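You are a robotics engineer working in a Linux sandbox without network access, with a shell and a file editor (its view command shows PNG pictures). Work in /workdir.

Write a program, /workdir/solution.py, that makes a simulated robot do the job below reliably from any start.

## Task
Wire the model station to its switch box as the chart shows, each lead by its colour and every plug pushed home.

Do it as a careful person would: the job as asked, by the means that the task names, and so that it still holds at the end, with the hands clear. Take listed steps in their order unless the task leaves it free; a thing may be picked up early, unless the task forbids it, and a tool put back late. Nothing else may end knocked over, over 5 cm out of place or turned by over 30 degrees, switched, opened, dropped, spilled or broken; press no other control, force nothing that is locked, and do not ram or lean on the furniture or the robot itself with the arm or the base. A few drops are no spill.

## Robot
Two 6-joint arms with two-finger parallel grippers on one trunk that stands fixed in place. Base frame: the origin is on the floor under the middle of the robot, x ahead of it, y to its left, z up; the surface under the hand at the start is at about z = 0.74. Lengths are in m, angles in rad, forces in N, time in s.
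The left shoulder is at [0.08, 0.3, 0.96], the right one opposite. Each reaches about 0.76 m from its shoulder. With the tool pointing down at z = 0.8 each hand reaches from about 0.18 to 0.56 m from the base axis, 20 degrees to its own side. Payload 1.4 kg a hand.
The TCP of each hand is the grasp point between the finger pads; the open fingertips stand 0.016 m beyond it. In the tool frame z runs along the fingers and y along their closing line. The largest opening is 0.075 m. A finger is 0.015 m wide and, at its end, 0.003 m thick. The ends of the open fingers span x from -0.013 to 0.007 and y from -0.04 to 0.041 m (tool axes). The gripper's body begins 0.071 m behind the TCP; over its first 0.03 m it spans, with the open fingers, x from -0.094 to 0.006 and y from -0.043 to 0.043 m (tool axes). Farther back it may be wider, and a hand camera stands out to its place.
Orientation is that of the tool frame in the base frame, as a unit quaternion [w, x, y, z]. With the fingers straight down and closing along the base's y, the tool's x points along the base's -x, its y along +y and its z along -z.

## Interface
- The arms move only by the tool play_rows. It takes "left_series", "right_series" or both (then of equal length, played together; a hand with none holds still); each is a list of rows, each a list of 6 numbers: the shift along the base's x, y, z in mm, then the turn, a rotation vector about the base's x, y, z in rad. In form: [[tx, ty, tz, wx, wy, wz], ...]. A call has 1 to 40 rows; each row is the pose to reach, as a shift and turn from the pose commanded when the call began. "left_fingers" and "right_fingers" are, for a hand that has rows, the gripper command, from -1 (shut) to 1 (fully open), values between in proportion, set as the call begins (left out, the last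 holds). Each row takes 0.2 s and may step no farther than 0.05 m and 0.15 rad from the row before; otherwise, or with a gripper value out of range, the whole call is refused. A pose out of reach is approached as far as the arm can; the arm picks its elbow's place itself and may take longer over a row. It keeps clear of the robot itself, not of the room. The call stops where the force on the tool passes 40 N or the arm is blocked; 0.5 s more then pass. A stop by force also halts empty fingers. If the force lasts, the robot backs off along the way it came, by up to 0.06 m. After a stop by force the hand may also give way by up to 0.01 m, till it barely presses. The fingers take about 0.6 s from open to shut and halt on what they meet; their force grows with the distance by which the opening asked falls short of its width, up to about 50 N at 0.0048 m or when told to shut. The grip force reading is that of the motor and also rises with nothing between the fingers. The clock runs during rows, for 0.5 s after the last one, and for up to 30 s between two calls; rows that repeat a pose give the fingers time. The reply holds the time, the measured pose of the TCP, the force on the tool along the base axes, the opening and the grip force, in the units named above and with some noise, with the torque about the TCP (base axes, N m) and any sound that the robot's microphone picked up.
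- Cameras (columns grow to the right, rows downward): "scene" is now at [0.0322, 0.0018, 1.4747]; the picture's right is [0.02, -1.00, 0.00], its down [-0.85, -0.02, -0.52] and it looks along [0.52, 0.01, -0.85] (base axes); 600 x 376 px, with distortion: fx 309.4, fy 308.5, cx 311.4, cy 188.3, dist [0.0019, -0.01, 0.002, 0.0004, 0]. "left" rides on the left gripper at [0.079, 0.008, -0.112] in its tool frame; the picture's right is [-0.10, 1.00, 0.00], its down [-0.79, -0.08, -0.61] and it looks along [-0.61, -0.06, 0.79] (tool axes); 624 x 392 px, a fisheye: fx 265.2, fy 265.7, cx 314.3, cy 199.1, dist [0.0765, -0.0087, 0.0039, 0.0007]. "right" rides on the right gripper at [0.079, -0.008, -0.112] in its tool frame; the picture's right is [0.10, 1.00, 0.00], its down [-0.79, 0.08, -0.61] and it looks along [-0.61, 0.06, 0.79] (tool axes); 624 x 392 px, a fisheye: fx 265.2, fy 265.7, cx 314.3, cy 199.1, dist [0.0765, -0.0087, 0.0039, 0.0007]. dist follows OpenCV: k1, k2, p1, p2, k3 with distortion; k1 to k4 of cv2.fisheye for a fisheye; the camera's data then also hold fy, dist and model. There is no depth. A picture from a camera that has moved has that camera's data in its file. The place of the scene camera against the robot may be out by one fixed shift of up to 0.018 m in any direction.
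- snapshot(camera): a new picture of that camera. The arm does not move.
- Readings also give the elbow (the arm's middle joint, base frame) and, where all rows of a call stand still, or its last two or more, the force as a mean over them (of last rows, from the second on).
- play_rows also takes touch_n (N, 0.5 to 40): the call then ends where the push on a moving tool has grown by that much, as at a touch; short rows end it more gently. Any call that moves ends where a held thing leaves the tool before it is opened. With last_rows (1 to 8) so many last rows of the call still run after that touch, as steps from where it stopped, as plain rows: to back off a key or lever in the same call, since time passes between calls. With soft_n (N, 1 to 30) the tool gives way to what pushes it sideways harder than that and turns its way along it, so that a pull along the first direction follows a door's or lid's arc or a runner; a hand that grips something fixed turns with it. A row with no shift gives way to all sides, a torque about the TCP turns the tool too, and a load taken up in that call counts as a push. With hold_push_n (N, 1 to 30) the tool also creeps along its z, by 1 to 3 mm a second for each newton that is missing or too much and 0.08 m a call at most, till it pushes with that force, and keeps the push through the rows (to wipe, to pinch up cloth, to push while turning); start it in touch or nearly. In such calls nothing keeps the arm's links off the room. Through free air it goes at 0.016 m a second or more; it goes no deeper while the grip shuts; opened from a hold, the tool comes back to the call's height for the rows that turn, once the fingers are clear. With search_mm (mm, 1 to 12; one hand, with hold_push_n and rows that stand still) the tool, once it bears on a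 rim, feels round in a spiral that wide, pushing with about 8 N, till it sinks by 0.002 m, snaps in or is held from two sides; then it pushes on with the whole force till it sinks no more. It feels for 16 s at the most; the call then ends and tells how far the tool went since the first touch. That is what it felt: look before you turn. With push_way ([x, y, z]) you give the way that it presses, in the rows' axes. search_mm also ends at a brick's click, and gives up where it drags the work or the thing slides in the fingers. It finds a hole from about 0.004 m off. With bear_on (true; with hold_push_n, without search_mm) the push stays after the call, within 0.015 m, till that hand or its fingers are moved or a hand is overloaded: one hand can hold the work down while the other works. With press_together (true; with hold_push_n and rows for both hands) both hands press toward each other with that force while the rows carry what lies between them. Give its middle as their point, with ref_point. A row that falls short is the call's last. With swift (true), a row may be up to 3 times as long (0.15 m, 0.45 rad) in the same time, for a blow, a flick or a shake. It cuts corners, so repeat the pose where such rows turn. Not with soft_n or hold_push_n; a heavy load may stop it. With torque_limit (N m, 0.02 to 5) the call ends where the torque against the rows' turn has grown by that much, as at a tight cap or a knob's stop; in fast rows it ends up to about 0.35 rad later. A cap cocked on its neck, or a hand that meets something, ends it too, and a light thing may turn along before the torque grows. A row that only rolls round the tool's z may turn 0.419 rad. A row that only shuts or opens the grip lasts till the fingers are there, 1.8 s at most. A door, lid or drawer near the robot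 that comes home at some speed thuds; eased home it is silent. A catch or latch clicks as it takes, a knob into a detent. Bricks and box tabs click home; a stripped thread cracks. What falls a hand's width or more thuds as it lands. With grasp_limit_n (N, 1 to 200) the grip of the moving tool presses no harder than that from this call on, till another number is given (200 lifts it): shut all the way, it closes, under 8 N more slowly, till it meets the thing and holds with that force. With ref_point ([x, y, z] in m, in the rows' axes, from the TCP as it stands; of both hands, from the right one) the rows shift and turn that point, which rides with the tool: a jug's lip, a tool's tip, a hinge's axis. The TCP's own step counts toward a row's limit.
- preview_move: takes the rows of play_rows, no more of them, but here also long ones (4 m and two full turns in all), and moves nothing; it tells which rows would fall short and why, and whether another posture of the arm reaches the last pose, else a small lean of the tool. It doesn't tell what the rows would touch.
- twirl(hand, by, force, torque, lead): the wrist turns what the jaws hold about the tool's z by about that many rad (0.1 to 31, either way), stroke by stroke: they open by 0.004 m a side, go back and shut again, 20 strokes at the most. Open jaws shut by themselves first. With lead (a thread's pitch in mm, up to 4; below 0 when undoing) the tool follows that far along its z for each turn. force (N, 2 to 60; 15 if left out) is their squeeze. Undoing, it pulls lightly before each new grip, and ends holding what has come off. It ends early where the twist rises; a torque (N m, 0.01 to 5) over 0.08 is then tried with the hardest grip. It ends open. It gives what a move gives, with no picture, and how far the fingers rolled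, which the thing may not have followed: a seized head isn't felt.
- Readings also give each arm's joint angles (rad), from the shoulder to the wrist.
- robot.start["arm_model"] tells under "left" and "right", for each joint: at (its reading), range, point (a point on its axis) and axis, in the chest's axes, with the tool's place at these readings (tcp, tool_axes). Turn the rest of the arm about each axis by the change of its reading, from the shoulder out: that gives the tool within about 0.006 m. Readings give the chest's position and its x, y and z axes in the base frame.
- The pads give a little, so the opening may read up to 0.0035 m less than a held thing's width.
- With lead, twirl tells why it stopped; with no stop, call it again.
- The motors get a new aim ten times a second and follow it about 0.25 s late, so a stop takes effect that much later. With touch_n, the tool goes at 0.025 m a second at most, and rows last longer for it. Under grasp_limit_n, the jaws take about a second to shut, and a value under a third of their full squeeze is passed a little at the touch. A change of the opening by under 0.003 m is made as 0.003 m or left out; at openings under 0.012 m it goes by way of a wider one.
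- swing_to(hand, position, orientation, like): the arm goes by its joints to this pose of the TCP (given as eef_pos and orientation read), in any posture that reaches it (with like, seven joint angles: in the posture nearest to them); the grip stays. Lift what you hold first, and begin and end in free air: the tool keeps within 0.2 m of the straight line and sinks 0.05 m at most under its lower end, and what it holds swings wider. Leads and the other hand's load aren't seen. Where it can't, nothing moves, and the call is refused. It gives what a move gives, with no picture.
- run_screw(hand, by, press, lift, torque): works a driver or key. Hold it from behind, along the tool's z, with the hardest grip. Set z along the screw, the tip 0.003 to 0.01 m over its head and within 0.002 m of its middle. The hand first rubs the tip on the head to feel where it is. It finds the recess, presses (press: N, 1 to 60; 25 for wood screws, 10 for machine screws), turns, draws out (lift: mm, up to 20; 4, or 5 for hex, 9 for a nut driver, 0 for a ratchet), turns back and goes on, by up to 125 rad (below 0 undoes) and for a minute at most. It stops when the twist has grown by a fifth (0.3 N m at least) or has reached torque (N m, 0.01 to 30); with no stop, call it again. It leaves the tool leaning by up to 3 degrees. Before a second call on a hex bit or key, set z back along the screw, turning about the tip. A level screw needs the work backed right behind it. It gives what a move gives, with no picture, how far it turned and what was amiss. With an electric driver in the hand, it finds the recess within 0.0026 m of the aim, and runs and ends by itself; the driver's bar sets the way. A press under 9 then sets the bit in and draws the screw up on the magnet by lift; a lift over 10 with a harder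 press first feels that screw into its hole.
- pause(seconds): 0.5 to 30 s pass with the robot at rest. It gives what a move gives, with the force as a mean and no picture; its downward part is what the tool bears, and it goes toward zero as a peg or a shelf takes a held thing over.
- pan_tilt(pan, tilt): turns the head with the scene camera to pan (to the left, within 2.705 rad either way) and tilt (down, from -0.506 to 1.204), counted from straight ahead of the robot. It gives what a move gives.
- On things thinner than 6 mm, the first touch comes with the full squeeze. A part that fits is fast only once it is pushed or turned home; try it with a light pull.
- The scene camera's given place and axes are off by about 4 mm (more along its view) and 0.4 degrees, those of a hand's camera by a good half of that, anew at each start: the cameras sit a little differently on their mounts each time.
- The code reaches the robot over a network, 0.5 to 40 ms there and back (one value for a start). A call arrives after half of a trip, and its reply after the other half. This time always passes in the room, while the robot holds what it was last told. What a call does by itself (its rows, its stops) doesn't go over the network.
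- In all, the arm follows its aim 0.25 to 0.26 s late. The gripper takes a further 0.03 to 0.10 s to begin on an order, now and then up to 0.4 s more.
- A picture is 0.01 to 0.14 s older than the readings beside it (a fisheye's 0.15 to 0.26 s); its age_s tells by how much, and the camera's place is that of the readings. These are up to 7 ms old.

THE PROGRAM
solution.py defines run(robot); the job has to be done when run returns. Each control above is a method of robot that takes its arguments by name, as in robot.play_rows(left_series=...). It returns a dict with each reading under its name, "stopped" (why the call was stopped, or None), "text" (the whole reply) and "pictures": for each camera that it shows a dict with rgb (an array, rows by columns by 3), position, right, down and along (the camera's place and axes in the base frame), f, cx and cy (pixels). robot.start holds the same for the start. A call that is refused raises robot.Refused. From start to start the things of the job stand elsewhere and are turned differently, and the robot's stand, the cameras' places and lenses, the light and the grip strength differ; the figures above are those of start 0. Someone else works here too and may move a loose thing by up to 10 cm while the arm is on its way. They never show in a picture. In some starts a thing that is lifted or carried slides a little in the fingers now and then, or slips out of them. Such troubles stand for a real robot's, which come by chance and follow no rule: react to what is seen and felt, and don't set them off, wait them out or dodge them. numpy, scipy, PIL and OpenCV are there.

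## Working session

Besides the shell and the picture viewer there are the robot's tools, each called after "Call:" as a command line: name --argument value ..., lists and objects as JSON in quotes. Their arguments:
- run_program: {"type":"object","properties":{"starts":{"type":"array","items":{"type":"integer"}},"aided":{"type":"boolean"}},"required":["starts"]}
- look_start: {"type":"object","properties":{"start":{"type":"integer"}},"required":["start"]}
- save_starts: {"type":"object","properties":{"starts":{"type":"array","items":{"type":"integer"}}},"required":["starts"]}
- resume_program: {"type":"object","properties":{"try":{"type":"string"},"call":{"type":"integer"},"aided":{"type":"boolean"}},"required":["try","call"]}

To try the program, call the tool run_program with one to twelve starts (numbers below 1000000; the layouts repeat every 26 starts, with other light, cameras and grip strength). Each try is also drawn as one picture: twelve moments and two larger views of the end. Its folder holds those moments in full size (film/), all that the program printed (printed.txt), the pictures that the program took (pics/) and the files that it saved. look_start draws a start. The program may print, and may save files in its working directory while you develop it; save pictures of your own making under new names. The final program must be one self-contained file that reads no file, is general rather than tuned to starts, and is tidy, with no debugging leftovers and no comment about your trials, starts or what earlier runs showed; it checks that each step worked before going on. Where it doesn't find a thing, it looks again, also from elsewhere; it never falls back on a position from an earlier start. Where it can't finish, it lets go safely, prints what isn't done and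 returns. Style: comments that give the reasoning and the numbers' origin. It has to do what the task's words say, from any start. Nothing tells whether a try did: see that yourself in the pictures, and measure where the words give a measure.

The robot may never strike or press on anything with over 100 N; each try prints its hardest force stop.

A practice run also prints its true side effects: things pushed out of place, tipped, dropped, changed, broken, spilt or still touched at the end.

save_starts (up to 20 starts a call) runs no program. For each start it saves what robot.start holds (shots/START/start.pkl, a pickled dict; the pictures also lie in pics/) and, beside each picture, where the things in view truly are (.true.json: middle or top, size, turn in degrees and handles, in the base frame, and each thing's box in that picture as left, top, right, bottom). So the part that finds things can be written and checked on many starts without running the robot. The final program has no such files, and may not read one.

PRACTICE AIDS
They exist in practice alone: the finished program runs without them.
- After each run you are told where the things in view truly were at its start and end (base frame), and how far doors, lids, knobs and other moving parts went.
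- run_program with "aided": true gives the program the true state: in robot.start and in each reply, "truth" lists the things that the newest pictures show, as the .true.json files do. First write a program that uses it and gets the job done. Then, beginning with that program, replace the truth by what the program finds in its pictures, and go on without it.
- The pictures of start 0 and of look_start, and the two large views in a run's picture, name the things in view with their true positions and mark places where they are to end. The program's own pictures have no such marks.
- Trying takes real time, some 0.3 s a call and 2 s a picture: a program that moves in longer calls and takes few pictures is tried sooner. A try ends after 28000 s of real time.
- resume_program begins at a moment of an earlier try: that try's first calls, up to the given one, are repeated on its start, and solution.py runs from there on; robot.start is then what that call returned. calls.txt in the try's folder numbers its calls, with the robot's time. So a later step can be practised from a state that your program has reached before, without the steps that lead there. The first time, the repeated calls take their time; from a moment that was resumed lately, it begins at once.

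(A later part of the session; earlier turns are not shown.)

View /workdir/v/a.png

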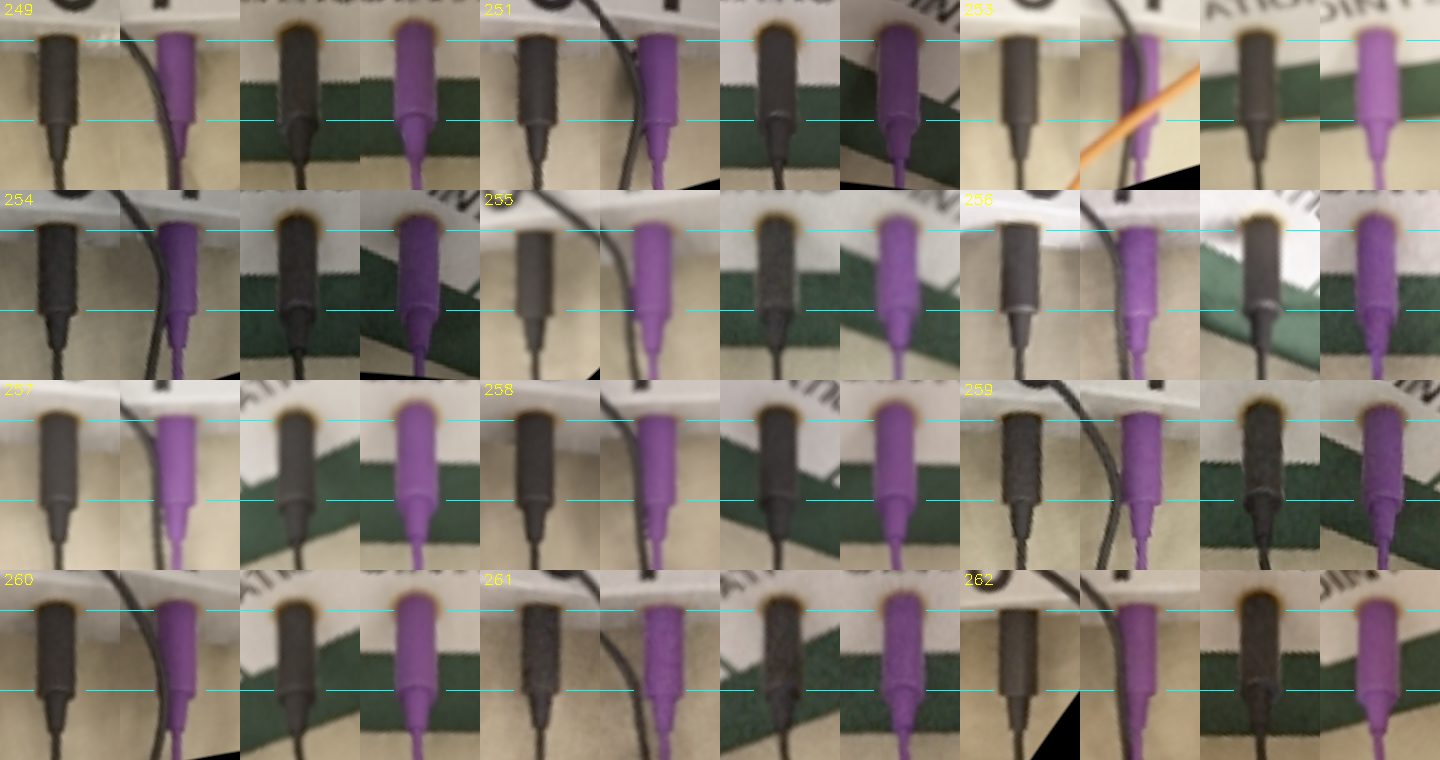

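View /workdir/v/b.png

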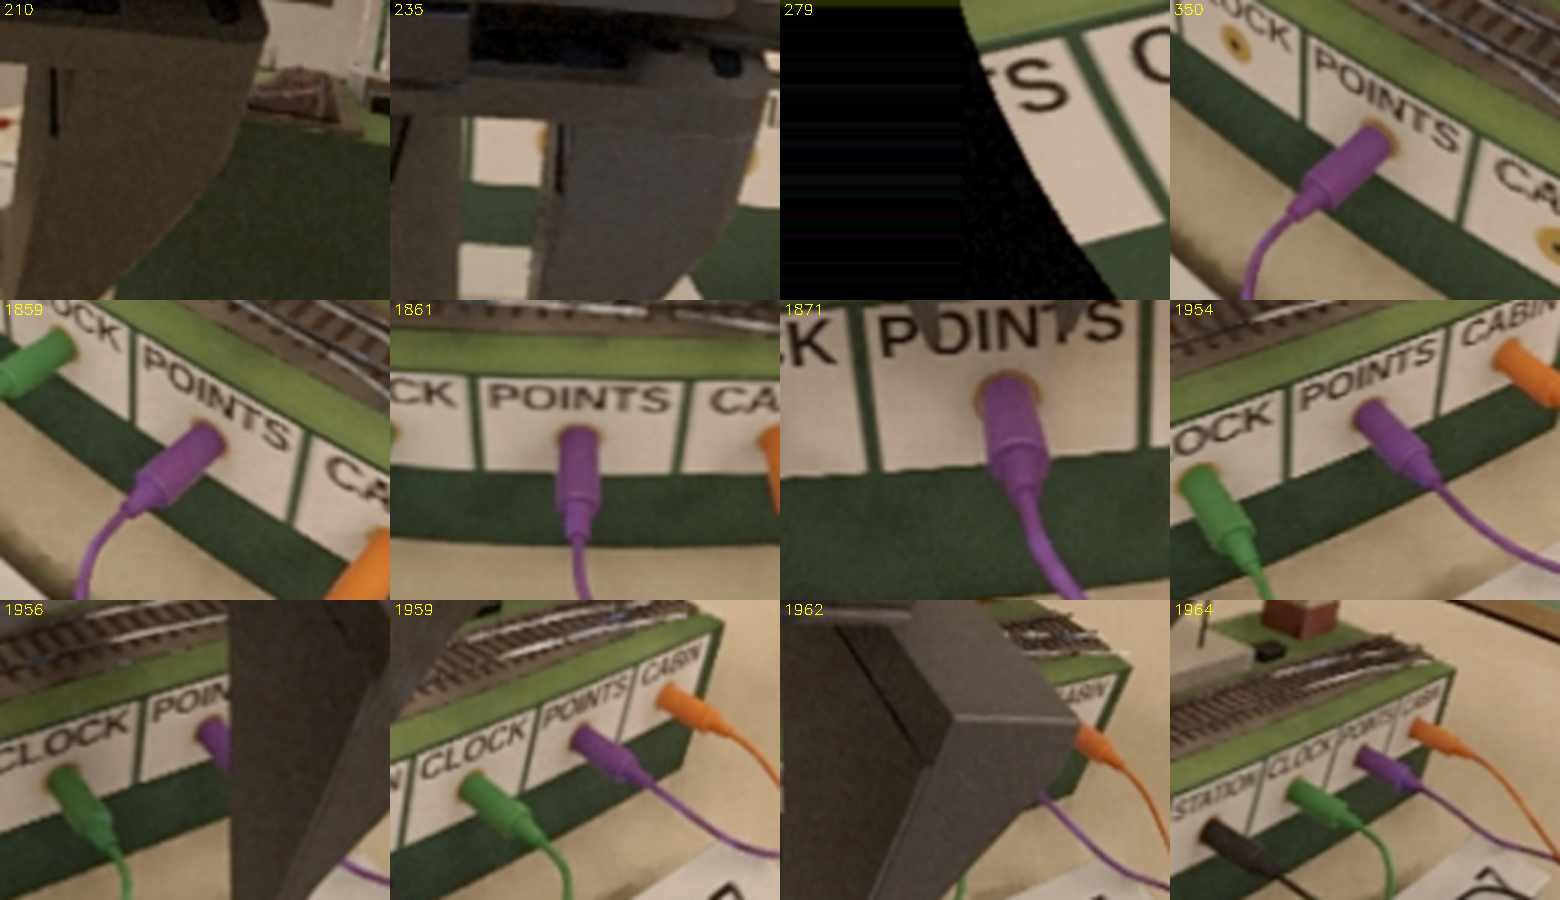

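```bash
cd /workdir && cmp solution.py final_v16.py && echo same && wc -l solution.py && awk 'length>120' solution.py | head && ls
```

```text
same
2094 solution.py
__pycache__
b.sh
blk.pkl
blk.py
blk_new.py
blk_new_old.py
build.sh
cons.pkl
cons2.pkl
dev.py
devlib.py
dv.py
e10.py
e6.py
e7.py
e9.py
e9b.py
e9c.py
fh.py
final.py
final_v10.py
final_v11.py
final_v12.py
final_v13.py
final_v14.py
final_v15.py
final_v16.py
final_v9.py
fr.py
fv.py
fz.py
inst.pkl
lay.json
lint.py
mont.py
part.sh
pics
poses.pkl
res.pkl
rod.py
rs.sh
runs
shots
solution.py
src
src_v1
src_v10
src_v11
src_v12
src_v13
src_v14
src_v15
src_v16
src_v2
src_v3
src_v4
src_v5
src_v6
src_v7
src_v8
src_v9
start0
story.sh
sub.py
t1.py
t10.py
t100.py
t101.py
t102.py
t103.py
t11.py
t110.py
t111.py
t112.py
t113.py
t12.py
t120.py
t121.py
t122.py
t123.py
t124.py
t125.py
t126.py
t127.py
t128.py
t129.py
t13.py
t130.py
t131.py
t132.py
t133.py
t134.py
t135.py
t136.py
t137.py
t138.py
t139.py
t14.py
t140.py
t141.py
t142.py
t143.py
t144.py
t145.py
t146.py
t147.py
t148.py
t149.py
t15.py
t150.py
t151.py
t16.py
t17.py
t18.py
t19.py
t2.py
t20.py
t21.py
t22.py
t23.py
t24.py
t25.py
t26.py
t27.py
t28.py
t29.py
t3.py
t30.py
t31.py
t32.py
t33.py
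t34.py
t35.py
t36.py
t37.py
t38.py
t4.py
t40.py
t41.py
t42.py
t43.py
t44.py
t45.py
t46.py
t47.py
t48.py
t49.py
t5.py
t50.py
t51.py
t52.py
t53.py
t54.py
t55.py
t56.py
t57.py
t58.py
t59.py
t6.py
t60.py
t61.py
t62.py
t62r.py
t63.py
t64.py
t65.py
t66.py
t67.py
t68.py
t69.py
t7.py
t70.py
t71.pkl
t71.py
t72.py
t73.py
t74.py
t75.py
t76.py
t77.py
t78.py
t79.py
t8.py
t80.py
t81.py
t82.py
t83.py
t84.py
t85.py
t86.py
t87.py
t88.py
t89.py
t9.py
t90.py
t91.py
t92.py
t93.py
t94.py
t95.py
t96.py
t97.py
t98.py
t99.py
touch.pkl
v
```

```bash
cd /workdir && cat src/e_job.py
```

```text
# ---------------------------------------------------------------- the job

# The chart behind the station: each lead's number on the switch box and its label on the station.
CHART = {"red": (1, "CROSSING"), "yellow": (2, "SIGNAL"), "green": (3, "CLOCK"), "blue": (4, "LAMPS"),
         "orange": (5, "CABIN"), "black": (6, "STATION"), "purple": (7, "POINTS")}
LABELS = ["SIGNAL", "CROSSING", "LAMPS", "STATION", "CLOCK", "POINTS", "CABIN"]  # as printed, from the left
# The same as sockets, counted from the left and from 0.
WIRING = {colour: (number - 1, LABELS.index(label)) for colour, (number, label) in CHART.items()}
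# The chart sets no order. A wired cord loops outward from the box's front to the station and covers the sockets there,
# so the box is filled from both ends inward; each cord then lies on top of those before it.
ORDER = [(colour, end) for colour in ("purple", "black", "orange", "red", "yellow", "green", "blue") for end in (0, 1)]
OUTWARD = {colour: 1 if box < 4 else -1 for colour, (box, _) in WIRING.items()}  # each loop's side, as a sign of y
FLIPPING = ("purple", "black", "red", "green")  # their sockets on the station do not draw their loops outward
# Tilts of the hand in degrees and their cost. 35 suits the fingers' sloping front and keeps the camera off the table;
# steeper ones serve where the camera would meet the robot's body.
TILTS = {35: 0, 31: 0.3, 40: 0.4, 25: 0.5, 15: 0.7, 7: 0.9, 0: 1.1, -7: 1.6}
PAD = np.array([0.001, 0.0, 0.011])  # the middle of the pads at a lying plug's height, in the tool frame
CORD = 0.27  # m from a plug's tail to its twin's
# Where a plug can be held: place ahead of its nose, radius there, and cost. All but the body serve only to draw it
# out of a heap or a corner.
PARTS = {"body": (-BODY / 2, RADIUS, 0), "pin": (0.009, 0.002, 0.5), "tail": (-BODY - CONE - 0.004, 0.002, 0.5),
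         "cord": (-BODY - CONE - 0.035, 0.002, 1.3)}
WIDE, NARROW = 0.008, 0.0045  # room to each side between the open fingers; a plug is placed to about 2 mm
STANDOFF = 0.014  # from the pin's tip to the face while the hand comes down, inside any cord that hangs there
HOME = 0.0027  # a plug that has not snapped stands out by 3 mm or more; pictures tell it to about 1 mm
SURE = 0.62  # plugs in plain sight score 0.75 or more, other things 0.55 at most
PATIENCE = 5000  # s after which nothing new is begun; without setbacks the job takes about 1200
RELAY = 6  # what it costs to lay a plug down and take it again; a fair grip costs under 1


def describe(place):
    colour, end = place
    return f"{colour} plug in {('switch box', 'station')[end]} socket {CHART[colour][end]}"


class Grip:
    """How a hand takes a plug: its tilt, its lean, its heading against the plug's, and by which part.

    A direct grip is one with which the plug can go straight into its socket.
    """

    def __init__(self, arm, tilt, lean=0.0, skew=0.0, part="body", margin=WIDE, direct=False):
        self.arm, self.tilt, self.lean, self.skew, self.part, self.margin = arm, tilt, lean, skew, part, margin
        self.direct, self.reversed = direct, abs(skew) > np.pi / 2
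        # Steep fingers jut out ahead, so they must sit farther back to stay off the box's upper edge; but not so far
        # that one pad misses the body of a skewed plug.
        rearmost = 0.0205 * max(tilt, 0) - 0.0275 + 0.01 * abs(np.sin(skew))
        self.along = min(-0.015, rearmost) if direct else PARTS[part][0]
        if part == "tail":  # tilted pads reach less far ahead, and should still catch the cone
            self.along += 0.008 * tilt * max(np.cos(skew), 0)
        # A skewed plug needs more room between the fingers.
        self.opening = 2 * (PARTS[part][1] + margin) + 0.02 * abs(np.sin(skew))

    def pose(self, plug, follow=0.0):
        """Pads around the part and the lowest fingertip on the table; the tilt follows a share of the plug's pitch."""
        R = tool_axes(plug.yaw + self.skew, self.tilt + follow * plug.pitch * np.cos(self.skew), self.lean)
        p = plug.at(self.along) - R @ PAD
        p[2] += TABLE - np.vstack(self.arm.fingers((p, R), self.opening))[:, 2].min()
        return p, R

    def held(self):
        """The plug in the tool frame, if it is taken by its body as meant."""
        axis = np.array([-np.cos(self.tilt), 0, np.sin(self.tilt)])
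        return Plug(PAD - axis * self.along, axis)


def crowding(view, colour, plug, part, margin):
    """The cost of what lies where the fingers would land and sweep: about 12 for a cord right across."""
    (along, radius, _), side = PARTS[part], unit(np.cross(UP, plug.axis))
    line = plug.at(along + np.linspace(-0.014 if part == "body" else -0.009, 0.007, 9))[:, None]
    if part == "cord":
        line = line - (RADIUS - radius) * UP
        between = line + np.linspace(-margin, margin, 17)[:, None] * side
        if view.sample(view.maps[colour], between).max(1).mean() < 0.8:
            return np.inf  # the cord has curved away, or does not show
    across = np.linspace(radius + 0.003, radius + margin + 0.004, 6)
    points = line + np.r_[across, -across][:, None] * side
    # Seen at a slant, the plug itself covers some of these places.
    beside = np.abs((points - plug.nose) @ unit(np.cross(plug.axis, plug.middle - view.p))) > radius + 0.0025
    share = np.where(view.sees(points) & beside, view.sample(view.clutter, points), 0.03).mean()
    return float(np.clip(60 * (share - 0.015), 0, 12))


class Socket:
    """A held plug before its socket; places are those of the pin's tip: depth behind the face, aside, higher."""

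    def __init__(self, arm, held, target, reserve=0):
        """A plan asks for a reserve of 1, since the plug will not be held quite as planned."""
        self.arm, self.held, self.target, self.reserve = arm, held, target, reserve
        self.tall = target.nose[2] > TABLE + 0.04  # the station's front, not the box's
        self.axes = np.array([target.axis, unit(np.cross(UP, target.axis)), UP])
        self.usable = any(self.fits(lean, force) for force in (16, 13) for lean in rad([0, 10, -10, 20, -20]))

    def fits(self, lean, force):
        """Lines the plug up at this lean of the hand; True if the arm can lead it in and push so hard."""
        arm, held, target = self.arm, self.held, self.target
        self.tilt = np.arctan2(held.axis[2], -held.axis[0])
        R = tool_axes(target.yaw, self.tilt, lean)
        self.R = rotm(np.cross(R @ held.axis, target.axis)) @ R
        q = arm.angles(*self.pose(PIN))
        # With the elbow bent by less than 0.6 rad, the arm is too near its full reach to be led finely.
        # Steep fingers would meet the models on the station; flat ones bring the camera down among the cords.
        if q is None or q[2] < 0.6 + 0.15 * self.reserve or not rad(27 if self.tall else -12) < self.tilt < rad(46):
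            return False
        self.strength = arm.strength(q, target.axis, target.nose)
        room = arm.room(*self.pose(-STANDOFF), 0.011)
        return self.strength >= force + self.reserve and room > 0.03 + 0.04 * self.reserve

    def update(self, held):
        """Takes over how the plug is truly held, and lines it up afresh if the arm can."""
        lined_up, self.held = Socket(self.arm, held, self.target), held
        if lined_up.usable and np.linalg.norm(rotv(lined_up.R @ self.R.T)) < rad(15):
            self.R, self.strength = lined_up.R, lined_up.strength

    def headroom(self):
        """How far the fingers' sloping fronts stay before the upper edge of the face when the plug is home."""
        p, R = self.pose(PIN)
        depth, _, height = self.axes @ ((FINGER[1::2] * [1, 0, 1]) @ R.T + p - self.target.nose).T
        return -np.interp(0.0275 if self.tall else 0.0154, height, depth)

    def pose(self, depth, aside=0.0, higher=0.0):
        return self.target.nose + np.array([depth, aside, higher]) @ self.axes - self.R @ self.held.at(PIN), self.R

    def tip(self):
        return self.axes @ (self.held.moved(*self.arm.pose()).at(PIN) - self.target.nose)

    def press(self, force, *place, rock=0.0):
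        """Pushes straight in; with rock (rad), the hand first circles once about the pin, leaning by that much."""
        p, R = self.pose(*place)
        pin = p + R @ self.held.at(PIN / 2)
        turns = [rotm(rock * np.array([0, np.cos(angle), np.sin(angle)]) @ self.axes)
                 for angle in np.linspace(0, 2 * np.pi, 17) if rock]
        poses = [(pin + turn @ (p - pin), turn @ R) for turn in turns] + [(p, R)]
        if not self.arm.press(poses, force * self.target.axis, self.held.at(PIN)):
            raise Setback("the arm was stopped")
        if np.abs(self.tip() - place).max() > 0.012:
            raise Setback("the plug does not meet the face where it should")

    def ease(self):
        """Takes the push away, so that the hand does not spring forward when the fingers open."""
        self.arm.lead = np.zeros(6)
        self.arm.press([self.pose(*self.tip())], np.zeros(3), self.held.at(PIN), step=0.015)

    def back_off(self):
        self.arm.go([self.pose(-STANDOFF, *self.tip()[1:])], step=0.008)


class Job:
    def __init__(self, robot):
        self.robot = robot
        self.arms = [Arm(robot, "left"), Arm(robot, "right")]
        self.rig, self.sun = None, False
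        self.seated = set()  # of places: (colour, 0 for the box or 1 for the station)
        self.snapped = set()  # those among them where a snap was heard
        self.unsure = set()  # those where the last push brought none
        self.checks = dict.fromkeys(ORDER, 0)  # how often a plug was looked after since it went in
        self.setbacks = dict.fromkeys(ORDER, 0)
        self.cleared = dict.fromkeys(WIRING, 0)  # how often a lead was moved out of another's way
        self.caught = None  # a lead that has just come along with another
        self.loose = {colour: [] for colour in WIRING}  # where free plugs were last seen
        self.lost_at = {}  # where to begin looking for a plug that is not in that list
        self.failures = []  # of (spot, grip) that came to nothing
        self.handled = 0  # counts the times that leads were moved, after which what was seen is stale
        self.tints = {arm: [] for arm in self.arms}  # the table's colour in each picture so far
        self.serves, self.parked = {}, set()
        self.ground = level_lattice([0.1, -0.75, TABLE], 0.003, 250, 500)
        # For each lead, what else lies there: 0 is bare table, 1 anything, 0.5 unseen.
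        self.litter = {colour: np.full(self.ground.shape[:2], 0.5, np.float32) for colour in WIRING}
        self.looks = 0  # since a plug was last reached for
        self.searched = {}  # the count of handlings at which each lead was last searched for

    def home(self, colour, end):
        """The plug as it sits when it is pushed home."""
        owner = self.rig.station if end else self.rig.box
        return Plug(owner.socket(WIRING[colour][end]), heading(owner.pose[2]))

    def open_ends(self, colour):
        return [end for end in (0, 1) if (colour, end) not in self.seated]

    def anchor(self, colour):
        """Where the cord is held by a plug that is already home, or None."""
        return next((self.home(colour, end).at(-BODY - CONE) for end in (0, 1) if (colour, end) in self.seated), None)

    def within_cord(self, colour, point, extra):
        """Whether a lead's free end could reach a point, were the cord longer by extra."""
        anchor = self.anchor(colour)
        return anchor is None or np.linalg.norm(point - anchor) < CORD + extra

    def outward(self, colour, point):
        """How far a point lies beside a lead's socket on the box, toward where its loop should hang."""
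        return OUTWARD[colour] * (self.rig.box.local(point) - self.rig.box.local(self.home(colour, 0).nose))[1]

    def failed_at(self, plug, within=0.015):
        """The grips on this spot that came to nothing."""
        return [grip for place, grip in self.failures if np.linalg.norm(place - plug.middle) < within]

    def credit(self, plug):
        return plug.score - 0.05 * len(self.failed_at(plug))

    def free_plugs(self, colour):
        """The likeliest of the plugs that were seen, as many as the lead has free."""
        return sorted(self.loose[colour], key=self.credit, reverse=True)[:len(self.open_ends(colour))]

    def found(self, colour):
        return any(self.credit(plug) > SURE for plug in self.loose[colour])

    # ------------------------------------------------------------ moving

    def clearance(self, arm, p, R, gap=0.028):
        """How near the hand comes to anything but the table under its fingertips."""
        points, radii = arm.hull((p, R), gap)
        gaps = [self.rig.distance(points) - radii, (points[:, 2] - TABLE - radii)[-len(HAND):]]
        for place in self.seated:
            line = self.home(*place).at(-np.linspace(0, BODY + CONE, 5))
            gaps.append(np.linalg.norm(points[:, None] - line, axis=-1).min(1) - radii - RADIUS)
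        return min(gap.min() for gap in gaps)

    def over_table(self, point):
        """The nearest point from which a plug cannot fall off: the edges lie 0.18 m before the box and 0.68 m aside."""
        return self.rig.box.world(np.clip(self.rig.box.local(point), [-0.13, -0.63, -1], [1, 0.63, 1]))

    def park(self, arm):
        """Out to its own side, where it hides nothing and leaves the other arm room."""
        if arm not in self.parked:
            p, R = np.array([0.27, 0.45 * arm.sign, 1.0]), tool_axes(0, 0)
            adrift = arm.adrift
            arm.move(self.route(arm, p - 0.05 * adrift * UP, R, 0.09, [arm.pose()[0]]), hold=2)
            if adrift:
                arm.swing(p, R)
            self.parked.add(arm)

    def route(self, arm, p, R, over, via, gap=0.0):
        """Up, across and down: as low as clears the rig, and far enough ahead to turn clear of the robot."""
        arm.rest = (np.zeros(3), np.eye(3))
        (p0, R0), goal, gap = arm.pose(), arm.angles(p, R), max(gap, arm.gap)
        if goal is None:
            raise Setback("out of reach")
        stops, routes = via + [p], []
        turns = [arm.pose(q)[1] for q in np.linspace(arm.q, goal, len(stops))]
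        for height in TABLE + np.arange(over, 0.28, 0.03):
            for ahead in (0, 0.27, 0.33):
                poses = [(np.maximum(at, [ahead, -1, height]), turn) for at, turn in zip(stops, turns)]
                if p0[2] < height - 0.03 and arm.room(p0 + 0.02 * UP, R0, gap) > 0:
                    poses.insert(0, (p0 + 0.02 * UP, R0))
                if ahead > p[0]:
                    poses.append((np.maximum(p, [0, -1, min(height, p[2] + 0.03)]), R))
                commands = arm.path([pose for pose in poses if arm.room(*pose) > 0] + [(p, R)])
                # Near both ends, the rig is as close as it has to be.
                across = [q for q in commands if np.hypot(*(arm.pose(q)[0] - [p0, p]).T[:2]).min() > 0.015]
                lack = (sum(max(0.015 - self.clearance(arm, *arm.pose(q), gap), 0) for q in across)
< truncated lines 253-815 >
... DEV
            if socket.tip()[0] > face + 0.001:
                socket.press(8, socket.tip()[0] + 0.002, *socket.tip()[1:])
            NOTE("poke", aim * 1000, landed * 1000, first * 1000, socket.tip() * 1000, face * 1000, arm.force)
            if socket.tip()[0] > face + 0.004:
                return
            # The hole's funnel would have caught the pin within 1.4 mm.
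            belief *= 1 - 0.9 * np.exp(-(np.linalg.norm(places - landed[1:], axis=-1) / 0.0014) ** 4)
            arm.go([socket.pose(-0.012, *aim)], step=0.008)
        raise Setback("the pin does not find the hole")

    def push(self, place, socket):
        """Pushes ever harder until the plug snaps, then once more. Returns the force at which it did, or None.

        A straight plug snaps at about 11 N. What it takes beyond that is the friction of a pin that is askew by a
        degree or two. Rocking takes it away, also over the last millimetre after the snap.
        """
        arm, centre = socket.arm, socket.tip()[1:]
        forces = [*range(14, socket.strength - 1, 3), socket.strength]
        for force, rock in [(11, 0)] + [(force, rock) for force in forces for rock in (0, rad(3))]:
            socket.press(force, min(socket.tip()[0] + 0.002, PIN + 0.001), *centre, rock=rock)
            NOTE("push", force, socket.strength, socket.tip() * 1000, arm.force, arm.sounds, "rock" * bool(rock))
            if "snap" in arm.sounds:
                self.snapped.add(place)
                socket.press(min(force + 4, socket.strength), PIN + 0.001, *centre, rock=rad(2))
                break
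        socket.ease()
        NOTE("eased", socket.tip() * 1000, arm.gap, arm.sounds, round(socket.headroom() * 1000, 1))
        snapped, arm.sounds = "snap" in arm.sounds, ""
        return force if snapped else None

    def fresh_grip(self, arm, target):
        """The Socket for an arm that grips a plug which already stands in it; None if it cannot."""
        sockets = (Socket(arm, Grip(arm, rad(tilt), direct=True).held(), target) for tilt in TILTS)
        return next((socket for socket in sockets if socket.usable), None)

    def regrip(self, socket, depth):
        """Grips a plug afresh that stands in its socket, which lets it line itself up with the hole."""
        arm, target = socket.arm, socket.target
        arm.grip(0.02)
        arm.settle(*socket.pose(depth))
        arm.grip(0)
        self.check_grip(Grip(arm, 0))
        socket.held = Plug(target.at(depth - PIN), target.axis).seen_from(*arm.pose())

    def push_home(self, place, socket):
        """Pushes a plug home whose pin is in the hole, and lets go of it there whatever happens.

        A plug that is held askew goes hard, and fingers too near its nose meet the face first. Either can leave it
        short, for the snap comes up to 2 mm before the end: both call for a new grip and a second push.
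        """
        arm = socket.arm
        self.seated.add(place)
        self.unsure.add(place)
        try:
            force = self.push(place, socket)
            again = (not force or force > 14 or socket.headroom() < 0.002) and self.fresh_grip(arm, socket.target)
            if again:
                self.regrip(again, min(socket.tip()[0], PIN - 0.001))
                self.push(place, again)
            if place in self.snapped:  # one that has stayed home does not snap a second time
                self.unsure.discard(place)
        except Setback as setback:
            self.report(setback, place)
            arm.play([arm.q])
        self.let_go(arm)

    def insert(self, grip, place, socket):
        arm, (colour, end) = grip.arm, place
        # 15 mm aside, the plug's rim shows against the plain face and not against the gold ring. At the box it comes
        # down on the side of the empty sockets: a wired cord caught under the pin would be pinched against the face.
        inward = WIRING[colour][end] - 3
        aside = 0.015 * (arm.sign if end and abs(inward) < 3 else np.sign(inward) or 1)
        self.carry(grip, colour, *socket.pose(-STANDOFF, aside), 0.085 + 0.02 * end)
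        view = self.look(arm)
        # The fingertips may catch a cord that lies under the plug; left on the box, its plugs would be out of reach.
        self.caught = self.came_along(view, colour) if end else None
        if self.caught:
            self.cleared[self.caught] += 1
            raise Setback(f"the {self.caught} lead has come along")
        socket.target = self.home(*place)
        arm.sounds = ""
        try:
            self.find_hole(grip, socket, self.feel_plug(colour, socket, aside))
        except Setback:
            socket.back_off()
            raise
        self.push_home(place, socket)

    def take_at(self, place, out):
        """Grips a plug that stands out of its socket, with the stronger arm. Returns None if none is there."""
        sockets = [self.fresh_grip(arm, self.home(*place)) for arm in self.arms]
        socket = max(filter(None, sockets), key=lambda socket: socket.strength, default=None)
        if socket is None:
            raise Setback("the socket is out of reach")
        arm = socket.arm
        p, R = socket.pose(PIN - out)
        self.travel(arm, p + 0.03 * UP, R, opening=0.022)
        self.look(arm)
        for height in (0.022, 0.016, 0.01, 0.004):
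            arm.step(p + height * UP, R)
        arm.sounds = ""
        try:
            self.regrip(socket, PIN - out)
        except Setback:
            empty = arm.shut and arm.gap < 0.006  # a cord at the most
            self.let_go(arm)
            if empty:
                return None
            raise
        return socket

    def handle(self, place, colour, plug, grip):
        """A plug goes into its socket, or to a better place."""
        arm, awkward = grip.arm, self.awkward(colour, plug)
        twins = [other for other in self.free_plugs(colour) if other is not plug]
        NOTE("grip", place, colour, arm.side, grip.part, grip.margin, np.degrees([grip.tilt, grip.lean, grip.skew]), grip.direct, plug.middle, round(np.degrees(plug.yaw)), [round(min(c, 99)) for c in plug.crowding.values()], "hoist" * bool(awkward and grip.direct))
        try:
            held = self.pick(colour, plug, grip)
            self.loose[colour] = []
            if grip.direct:
                try:
                    socket, twin = Socket(arm, held, self.home(*place)), (twins + [plug])[0]
                    if not socket.usable:
                        raise Setback("the socket is out of this grip's reach")
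                    if awkward:
                        twin = self.hoist(grip, colour, twin, *socket.pose(-0.026, 0, 0.07))
                    self.insert(grip, place, socket)
                    self.lost_at[colour] = self.dragged(colour, twin).middle
                    return
                except Setback as setback:
                    if arm.gap < 0.0097:
                        grip.part = "pin"  # it has slid in the fingers, but may still be carried to a good place
                    self.check_grip(grip)
                    self.report(setback, place)
                    self.failures.append((plug.middle, grip))
            elif arm.gap < 0.001:  # should the plug stay where it is, another grip will be tried
                self.failures.append((plug.middle, grip))
            elif self.setbacks[colour, 0] and any(np.linalg.norm(twin.middle - plug.middle) < 0.025 for twin in twins):
                # Plugs that have stayed together when one was moved are on a twisted cord.
                end = self.home(colour, 0).at(-0.06) + 0.07 * UP
                twins = [self.hoist(grip, colour, twins[0], end, tool_axes(0, grip.tilt))]
            self.lay_down(grip, colour, plug, twins, place[0])
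            self.setbacks[place] += colour == place[0] and not grip.direct  # so that this cannot go on for ever
        except Setback:
            self.failures.append((plug.middle, grip))
            raise

    # ------------------------------------------------------------ the whole job

    def report(self, setback, place=None):
        if place:
            self.setbacks[place] += 1
        print(f"!{len(self.robot.calls)} {place and place[0] + str(place[1])}: {setback}")  # DEV
        print(f"{describe(place)}: {setback}" if place else setback)

    def recover(self, place):
        """Looks for a plug that is neither home nor in the list."""
        colour, turn = place[0], 40 * (self.setbacks[place] % 2)
        self.searched[colour] = self.handled
        self.search(colour, turn)
        if not self.found(colour):
            out = self.standing_out(self.overlook(self.home(*place).middle, turn), *place)
            socket = None if out is None else self.take_at(place, out)
            if socket:
                self.push_home(place, socket)
            elif not self.loose[colour]:
                raise Setback("no free plug in sight")

    def advance(self, place):
        """One step toward filling a socket: look, move another lead's plug out of the way, or take a plug."""
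        colour = place[0]
        if place in self.unsure:
            return self.check(place)
        if not self.loose[colour] or not self.found(colour) and self.searched.get(colour) != self.handled:
            return self.recover(place)
        obstacles = [(other, plug) for other in WIRING if other != colour and self.cleared[other] < 3
                     for plug in self.free_plugs(other)
                     if plug.score > SURE and (self.under_loop(colour, plug) or other == self.caught)]
        options = [(*self.plan(other, plug, False), other, plug) for other, plug in obstacles]
        # One that is hard to take is better left where it is.
        options = [option for option in options if option[0] < RELAY + 6] or [
            (*self.plan(colour, plug), colour, plug) for plug in self.free_plugs(colour)]
        NOTE("options", [(o[2], round(o[0], 1)) for o in options])
        _, grip, other, plug = min(options, key=lambda option: option[0])
        if grip is None:
            self.loose[colour] = []
            raise Setback("the plug cannot be reached")
        if plug.seen < self.handled and self.looks < 3:
            plug.seen, self.looks = self.handled, self.looks + 1
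            return self.survey(plug.middle)
        self.looks, self.caught = 0, None
        self.cleared[other] += other != colour
        self.handle(place, other, plug, grip)
        if other != colour:
            self.survey(plug.middle)

    def check(self, place):
        """Looks at a plug that is taken to be home, from several sides if need be, and sees to it if it is not."""
        self.checks[place] += 1
        colour, home, outs, empty, socket = place[0], self.home(*place), [], False, None
        for turn in (0, 45, -25):
            view = self.overlook(home.middle, turn)
            out = self.standing_out(view, *place)
            if out is not None and out < HOME and place in self.snapped:
                self.unsure.discard(place)
                return
            outs += [] if out is None else [out]
            empty = empty or self.shows_empty(view, place)
        if outs or place in self.unsure and not empty:
            self.unsure.add(place)
            socket, empty = self.take_at(place, np.median(outs) if outs else 0.003), True
            if socket and (outs or place in self.snapped):
                return self.push_home(place, socket)
        if empty and not outs:
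            for places in (self.seated, self.snapped, self.unsure):
                places.discard(place)
            self.checks[place], self.lost_at[colour] = 0, home.middle
            if socket:  # neither heard nor seen to go in, it only leans on the face
                self.handled += 1
                socket.back_off()
                grip = Grip(socket.arm, socket.tilt, direct=True)
                self.lay_down(grip, colour, lying(home.middle, home.yaw), [], colour)
            raise Setback("the plug is not in its socket")

    def attempt(self, step, *arguments, place=None):
        """Runs a step and tells whether it went through; whatever goes wrong in it, the hands end empty and clear."""
        try:
            step(*arguments)
            return True
        except (Setback, self.robot.Refused) as setback:
            self.report(setback, place)
        for arm in self.arms:
            for _ in range(2):
                try:
                    self.withdraw(arm)
                    break
                except (Setback, self.robot.Refused) as setback:
                    self.report(setback)
        return False

    def wire(self):
        self.setbacks = dict.fromkeys(ORDER, 0)
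        while max(arm.reply["time_s"] for arm in self.arms) < PATIENCE:
            todo = [(colour, end) for colour, end in ORDER
                    if self.open_ends(colour)[:1] == [end] and self.setbacks[colour, end] < 11
                    or (colour, end) in self.unsure and self.checks[colour, end] < 2]
            if not todo:
                break
            # A plug that gives much trouble waits for the others, which may be what is in its way.
            place = min(todo, key=lambda place: self.setbacks[place] > 6)
            self.attempt(self.advance, place, place=place)

    def inspect(self):
        """Looks at every plug once more, since handling the others may have drawn it out."""
        doubts = sorted(self.seated, key=lambda place: self.home(*place).nose[1])
        while doubts:
            place = doubts.pop(0)
            if place not in self.unsure:
                view = self.overlook(self.home(*place).middle)
                outs = {other: self.standing_out(view, *other) for other in [place] + doubts
                        if np.linalg.norm(self.home(*other).middle - self.home(*place).middle) < 0.12}
                fine = {other for other, out in outs.items() if out is not None and out < HOME} - self.unsure
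                doubts = [other for other in doubts if other not in fine]
                if place in fine:
                    continue
            self.attempt(self.check, place, place=place)

    def run(self):
        if any(self.attempt(self.calibrate) for _ in range(3)):
            self.attempt(self.search)
            for _ in range(4):
                self.wire()
                if self.attempt(self.inspect) and len(self.seated - self.unsure) == len(ORDER):
                    break
        for arm in self.arms * 2:
            self.attempt(self.park, arm)
        print("!seated", len(self.seated), "unsure", self.unsure, "missing", set(ORDER) - self.seated, self.handled, len(self.robot.calls))  # DEV
        missing = [describe(place) for place in ORDER if place not in self.seated - self.unsure]
        print("Not done: " + "; ".join(missing) if missing else "All plugs are home.")


def run(robot):
    Job(robot).run()
```

```bash
cd /workdir && ls runs | tail -15 && d=$(ls -d runs/*262* | tail -1); echo $d; ls $d; cat $d/printed.txt; sed -n 225,250p $d/calls.txt | cut -c1-260
```

```text
049_start244
049_start248
050_start201
051_start249
051_start251
051_start253
051_start254
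051_start255
051_start256
051_start257
051_start258
051_start259
051_start260
051_start261
051_start262
runs/051_start262
calls.txt
film
film.png
pics
printed.txt
solution.py
purple plug in station socket POINTS: the arm was stopped
Not done: purple plug in station socket POINTS
225 313.0 s play_rows
226 313.0 s snapshot
227 314.1 s play_rows
228 315.0 s play_rows
229 316.0 s play_rows
230 316.9 s play_rows
231 317.8 s play_rows
232 319.9 s play_rows
233 321.7 s play_rows
234 323.4 s play_rows
235 325.1 s play_rows
236 329.7 s play_rows
237 331.4 s play_rows
238 335.1 s play_rows
239 336.1 s play_rows
240 338.0 s play_rows
241 339.5 s play_rows
242 343.5 s play_rows
243 344.3 s swing_to
244 348.1 s play_rows
245 348.1 s snapshot
246 350.3 s play_rows
247 350.3 s snapshot
248 353.0 s play_rows
249 353.1 s snapshot
250 357.2 s play_rows
```

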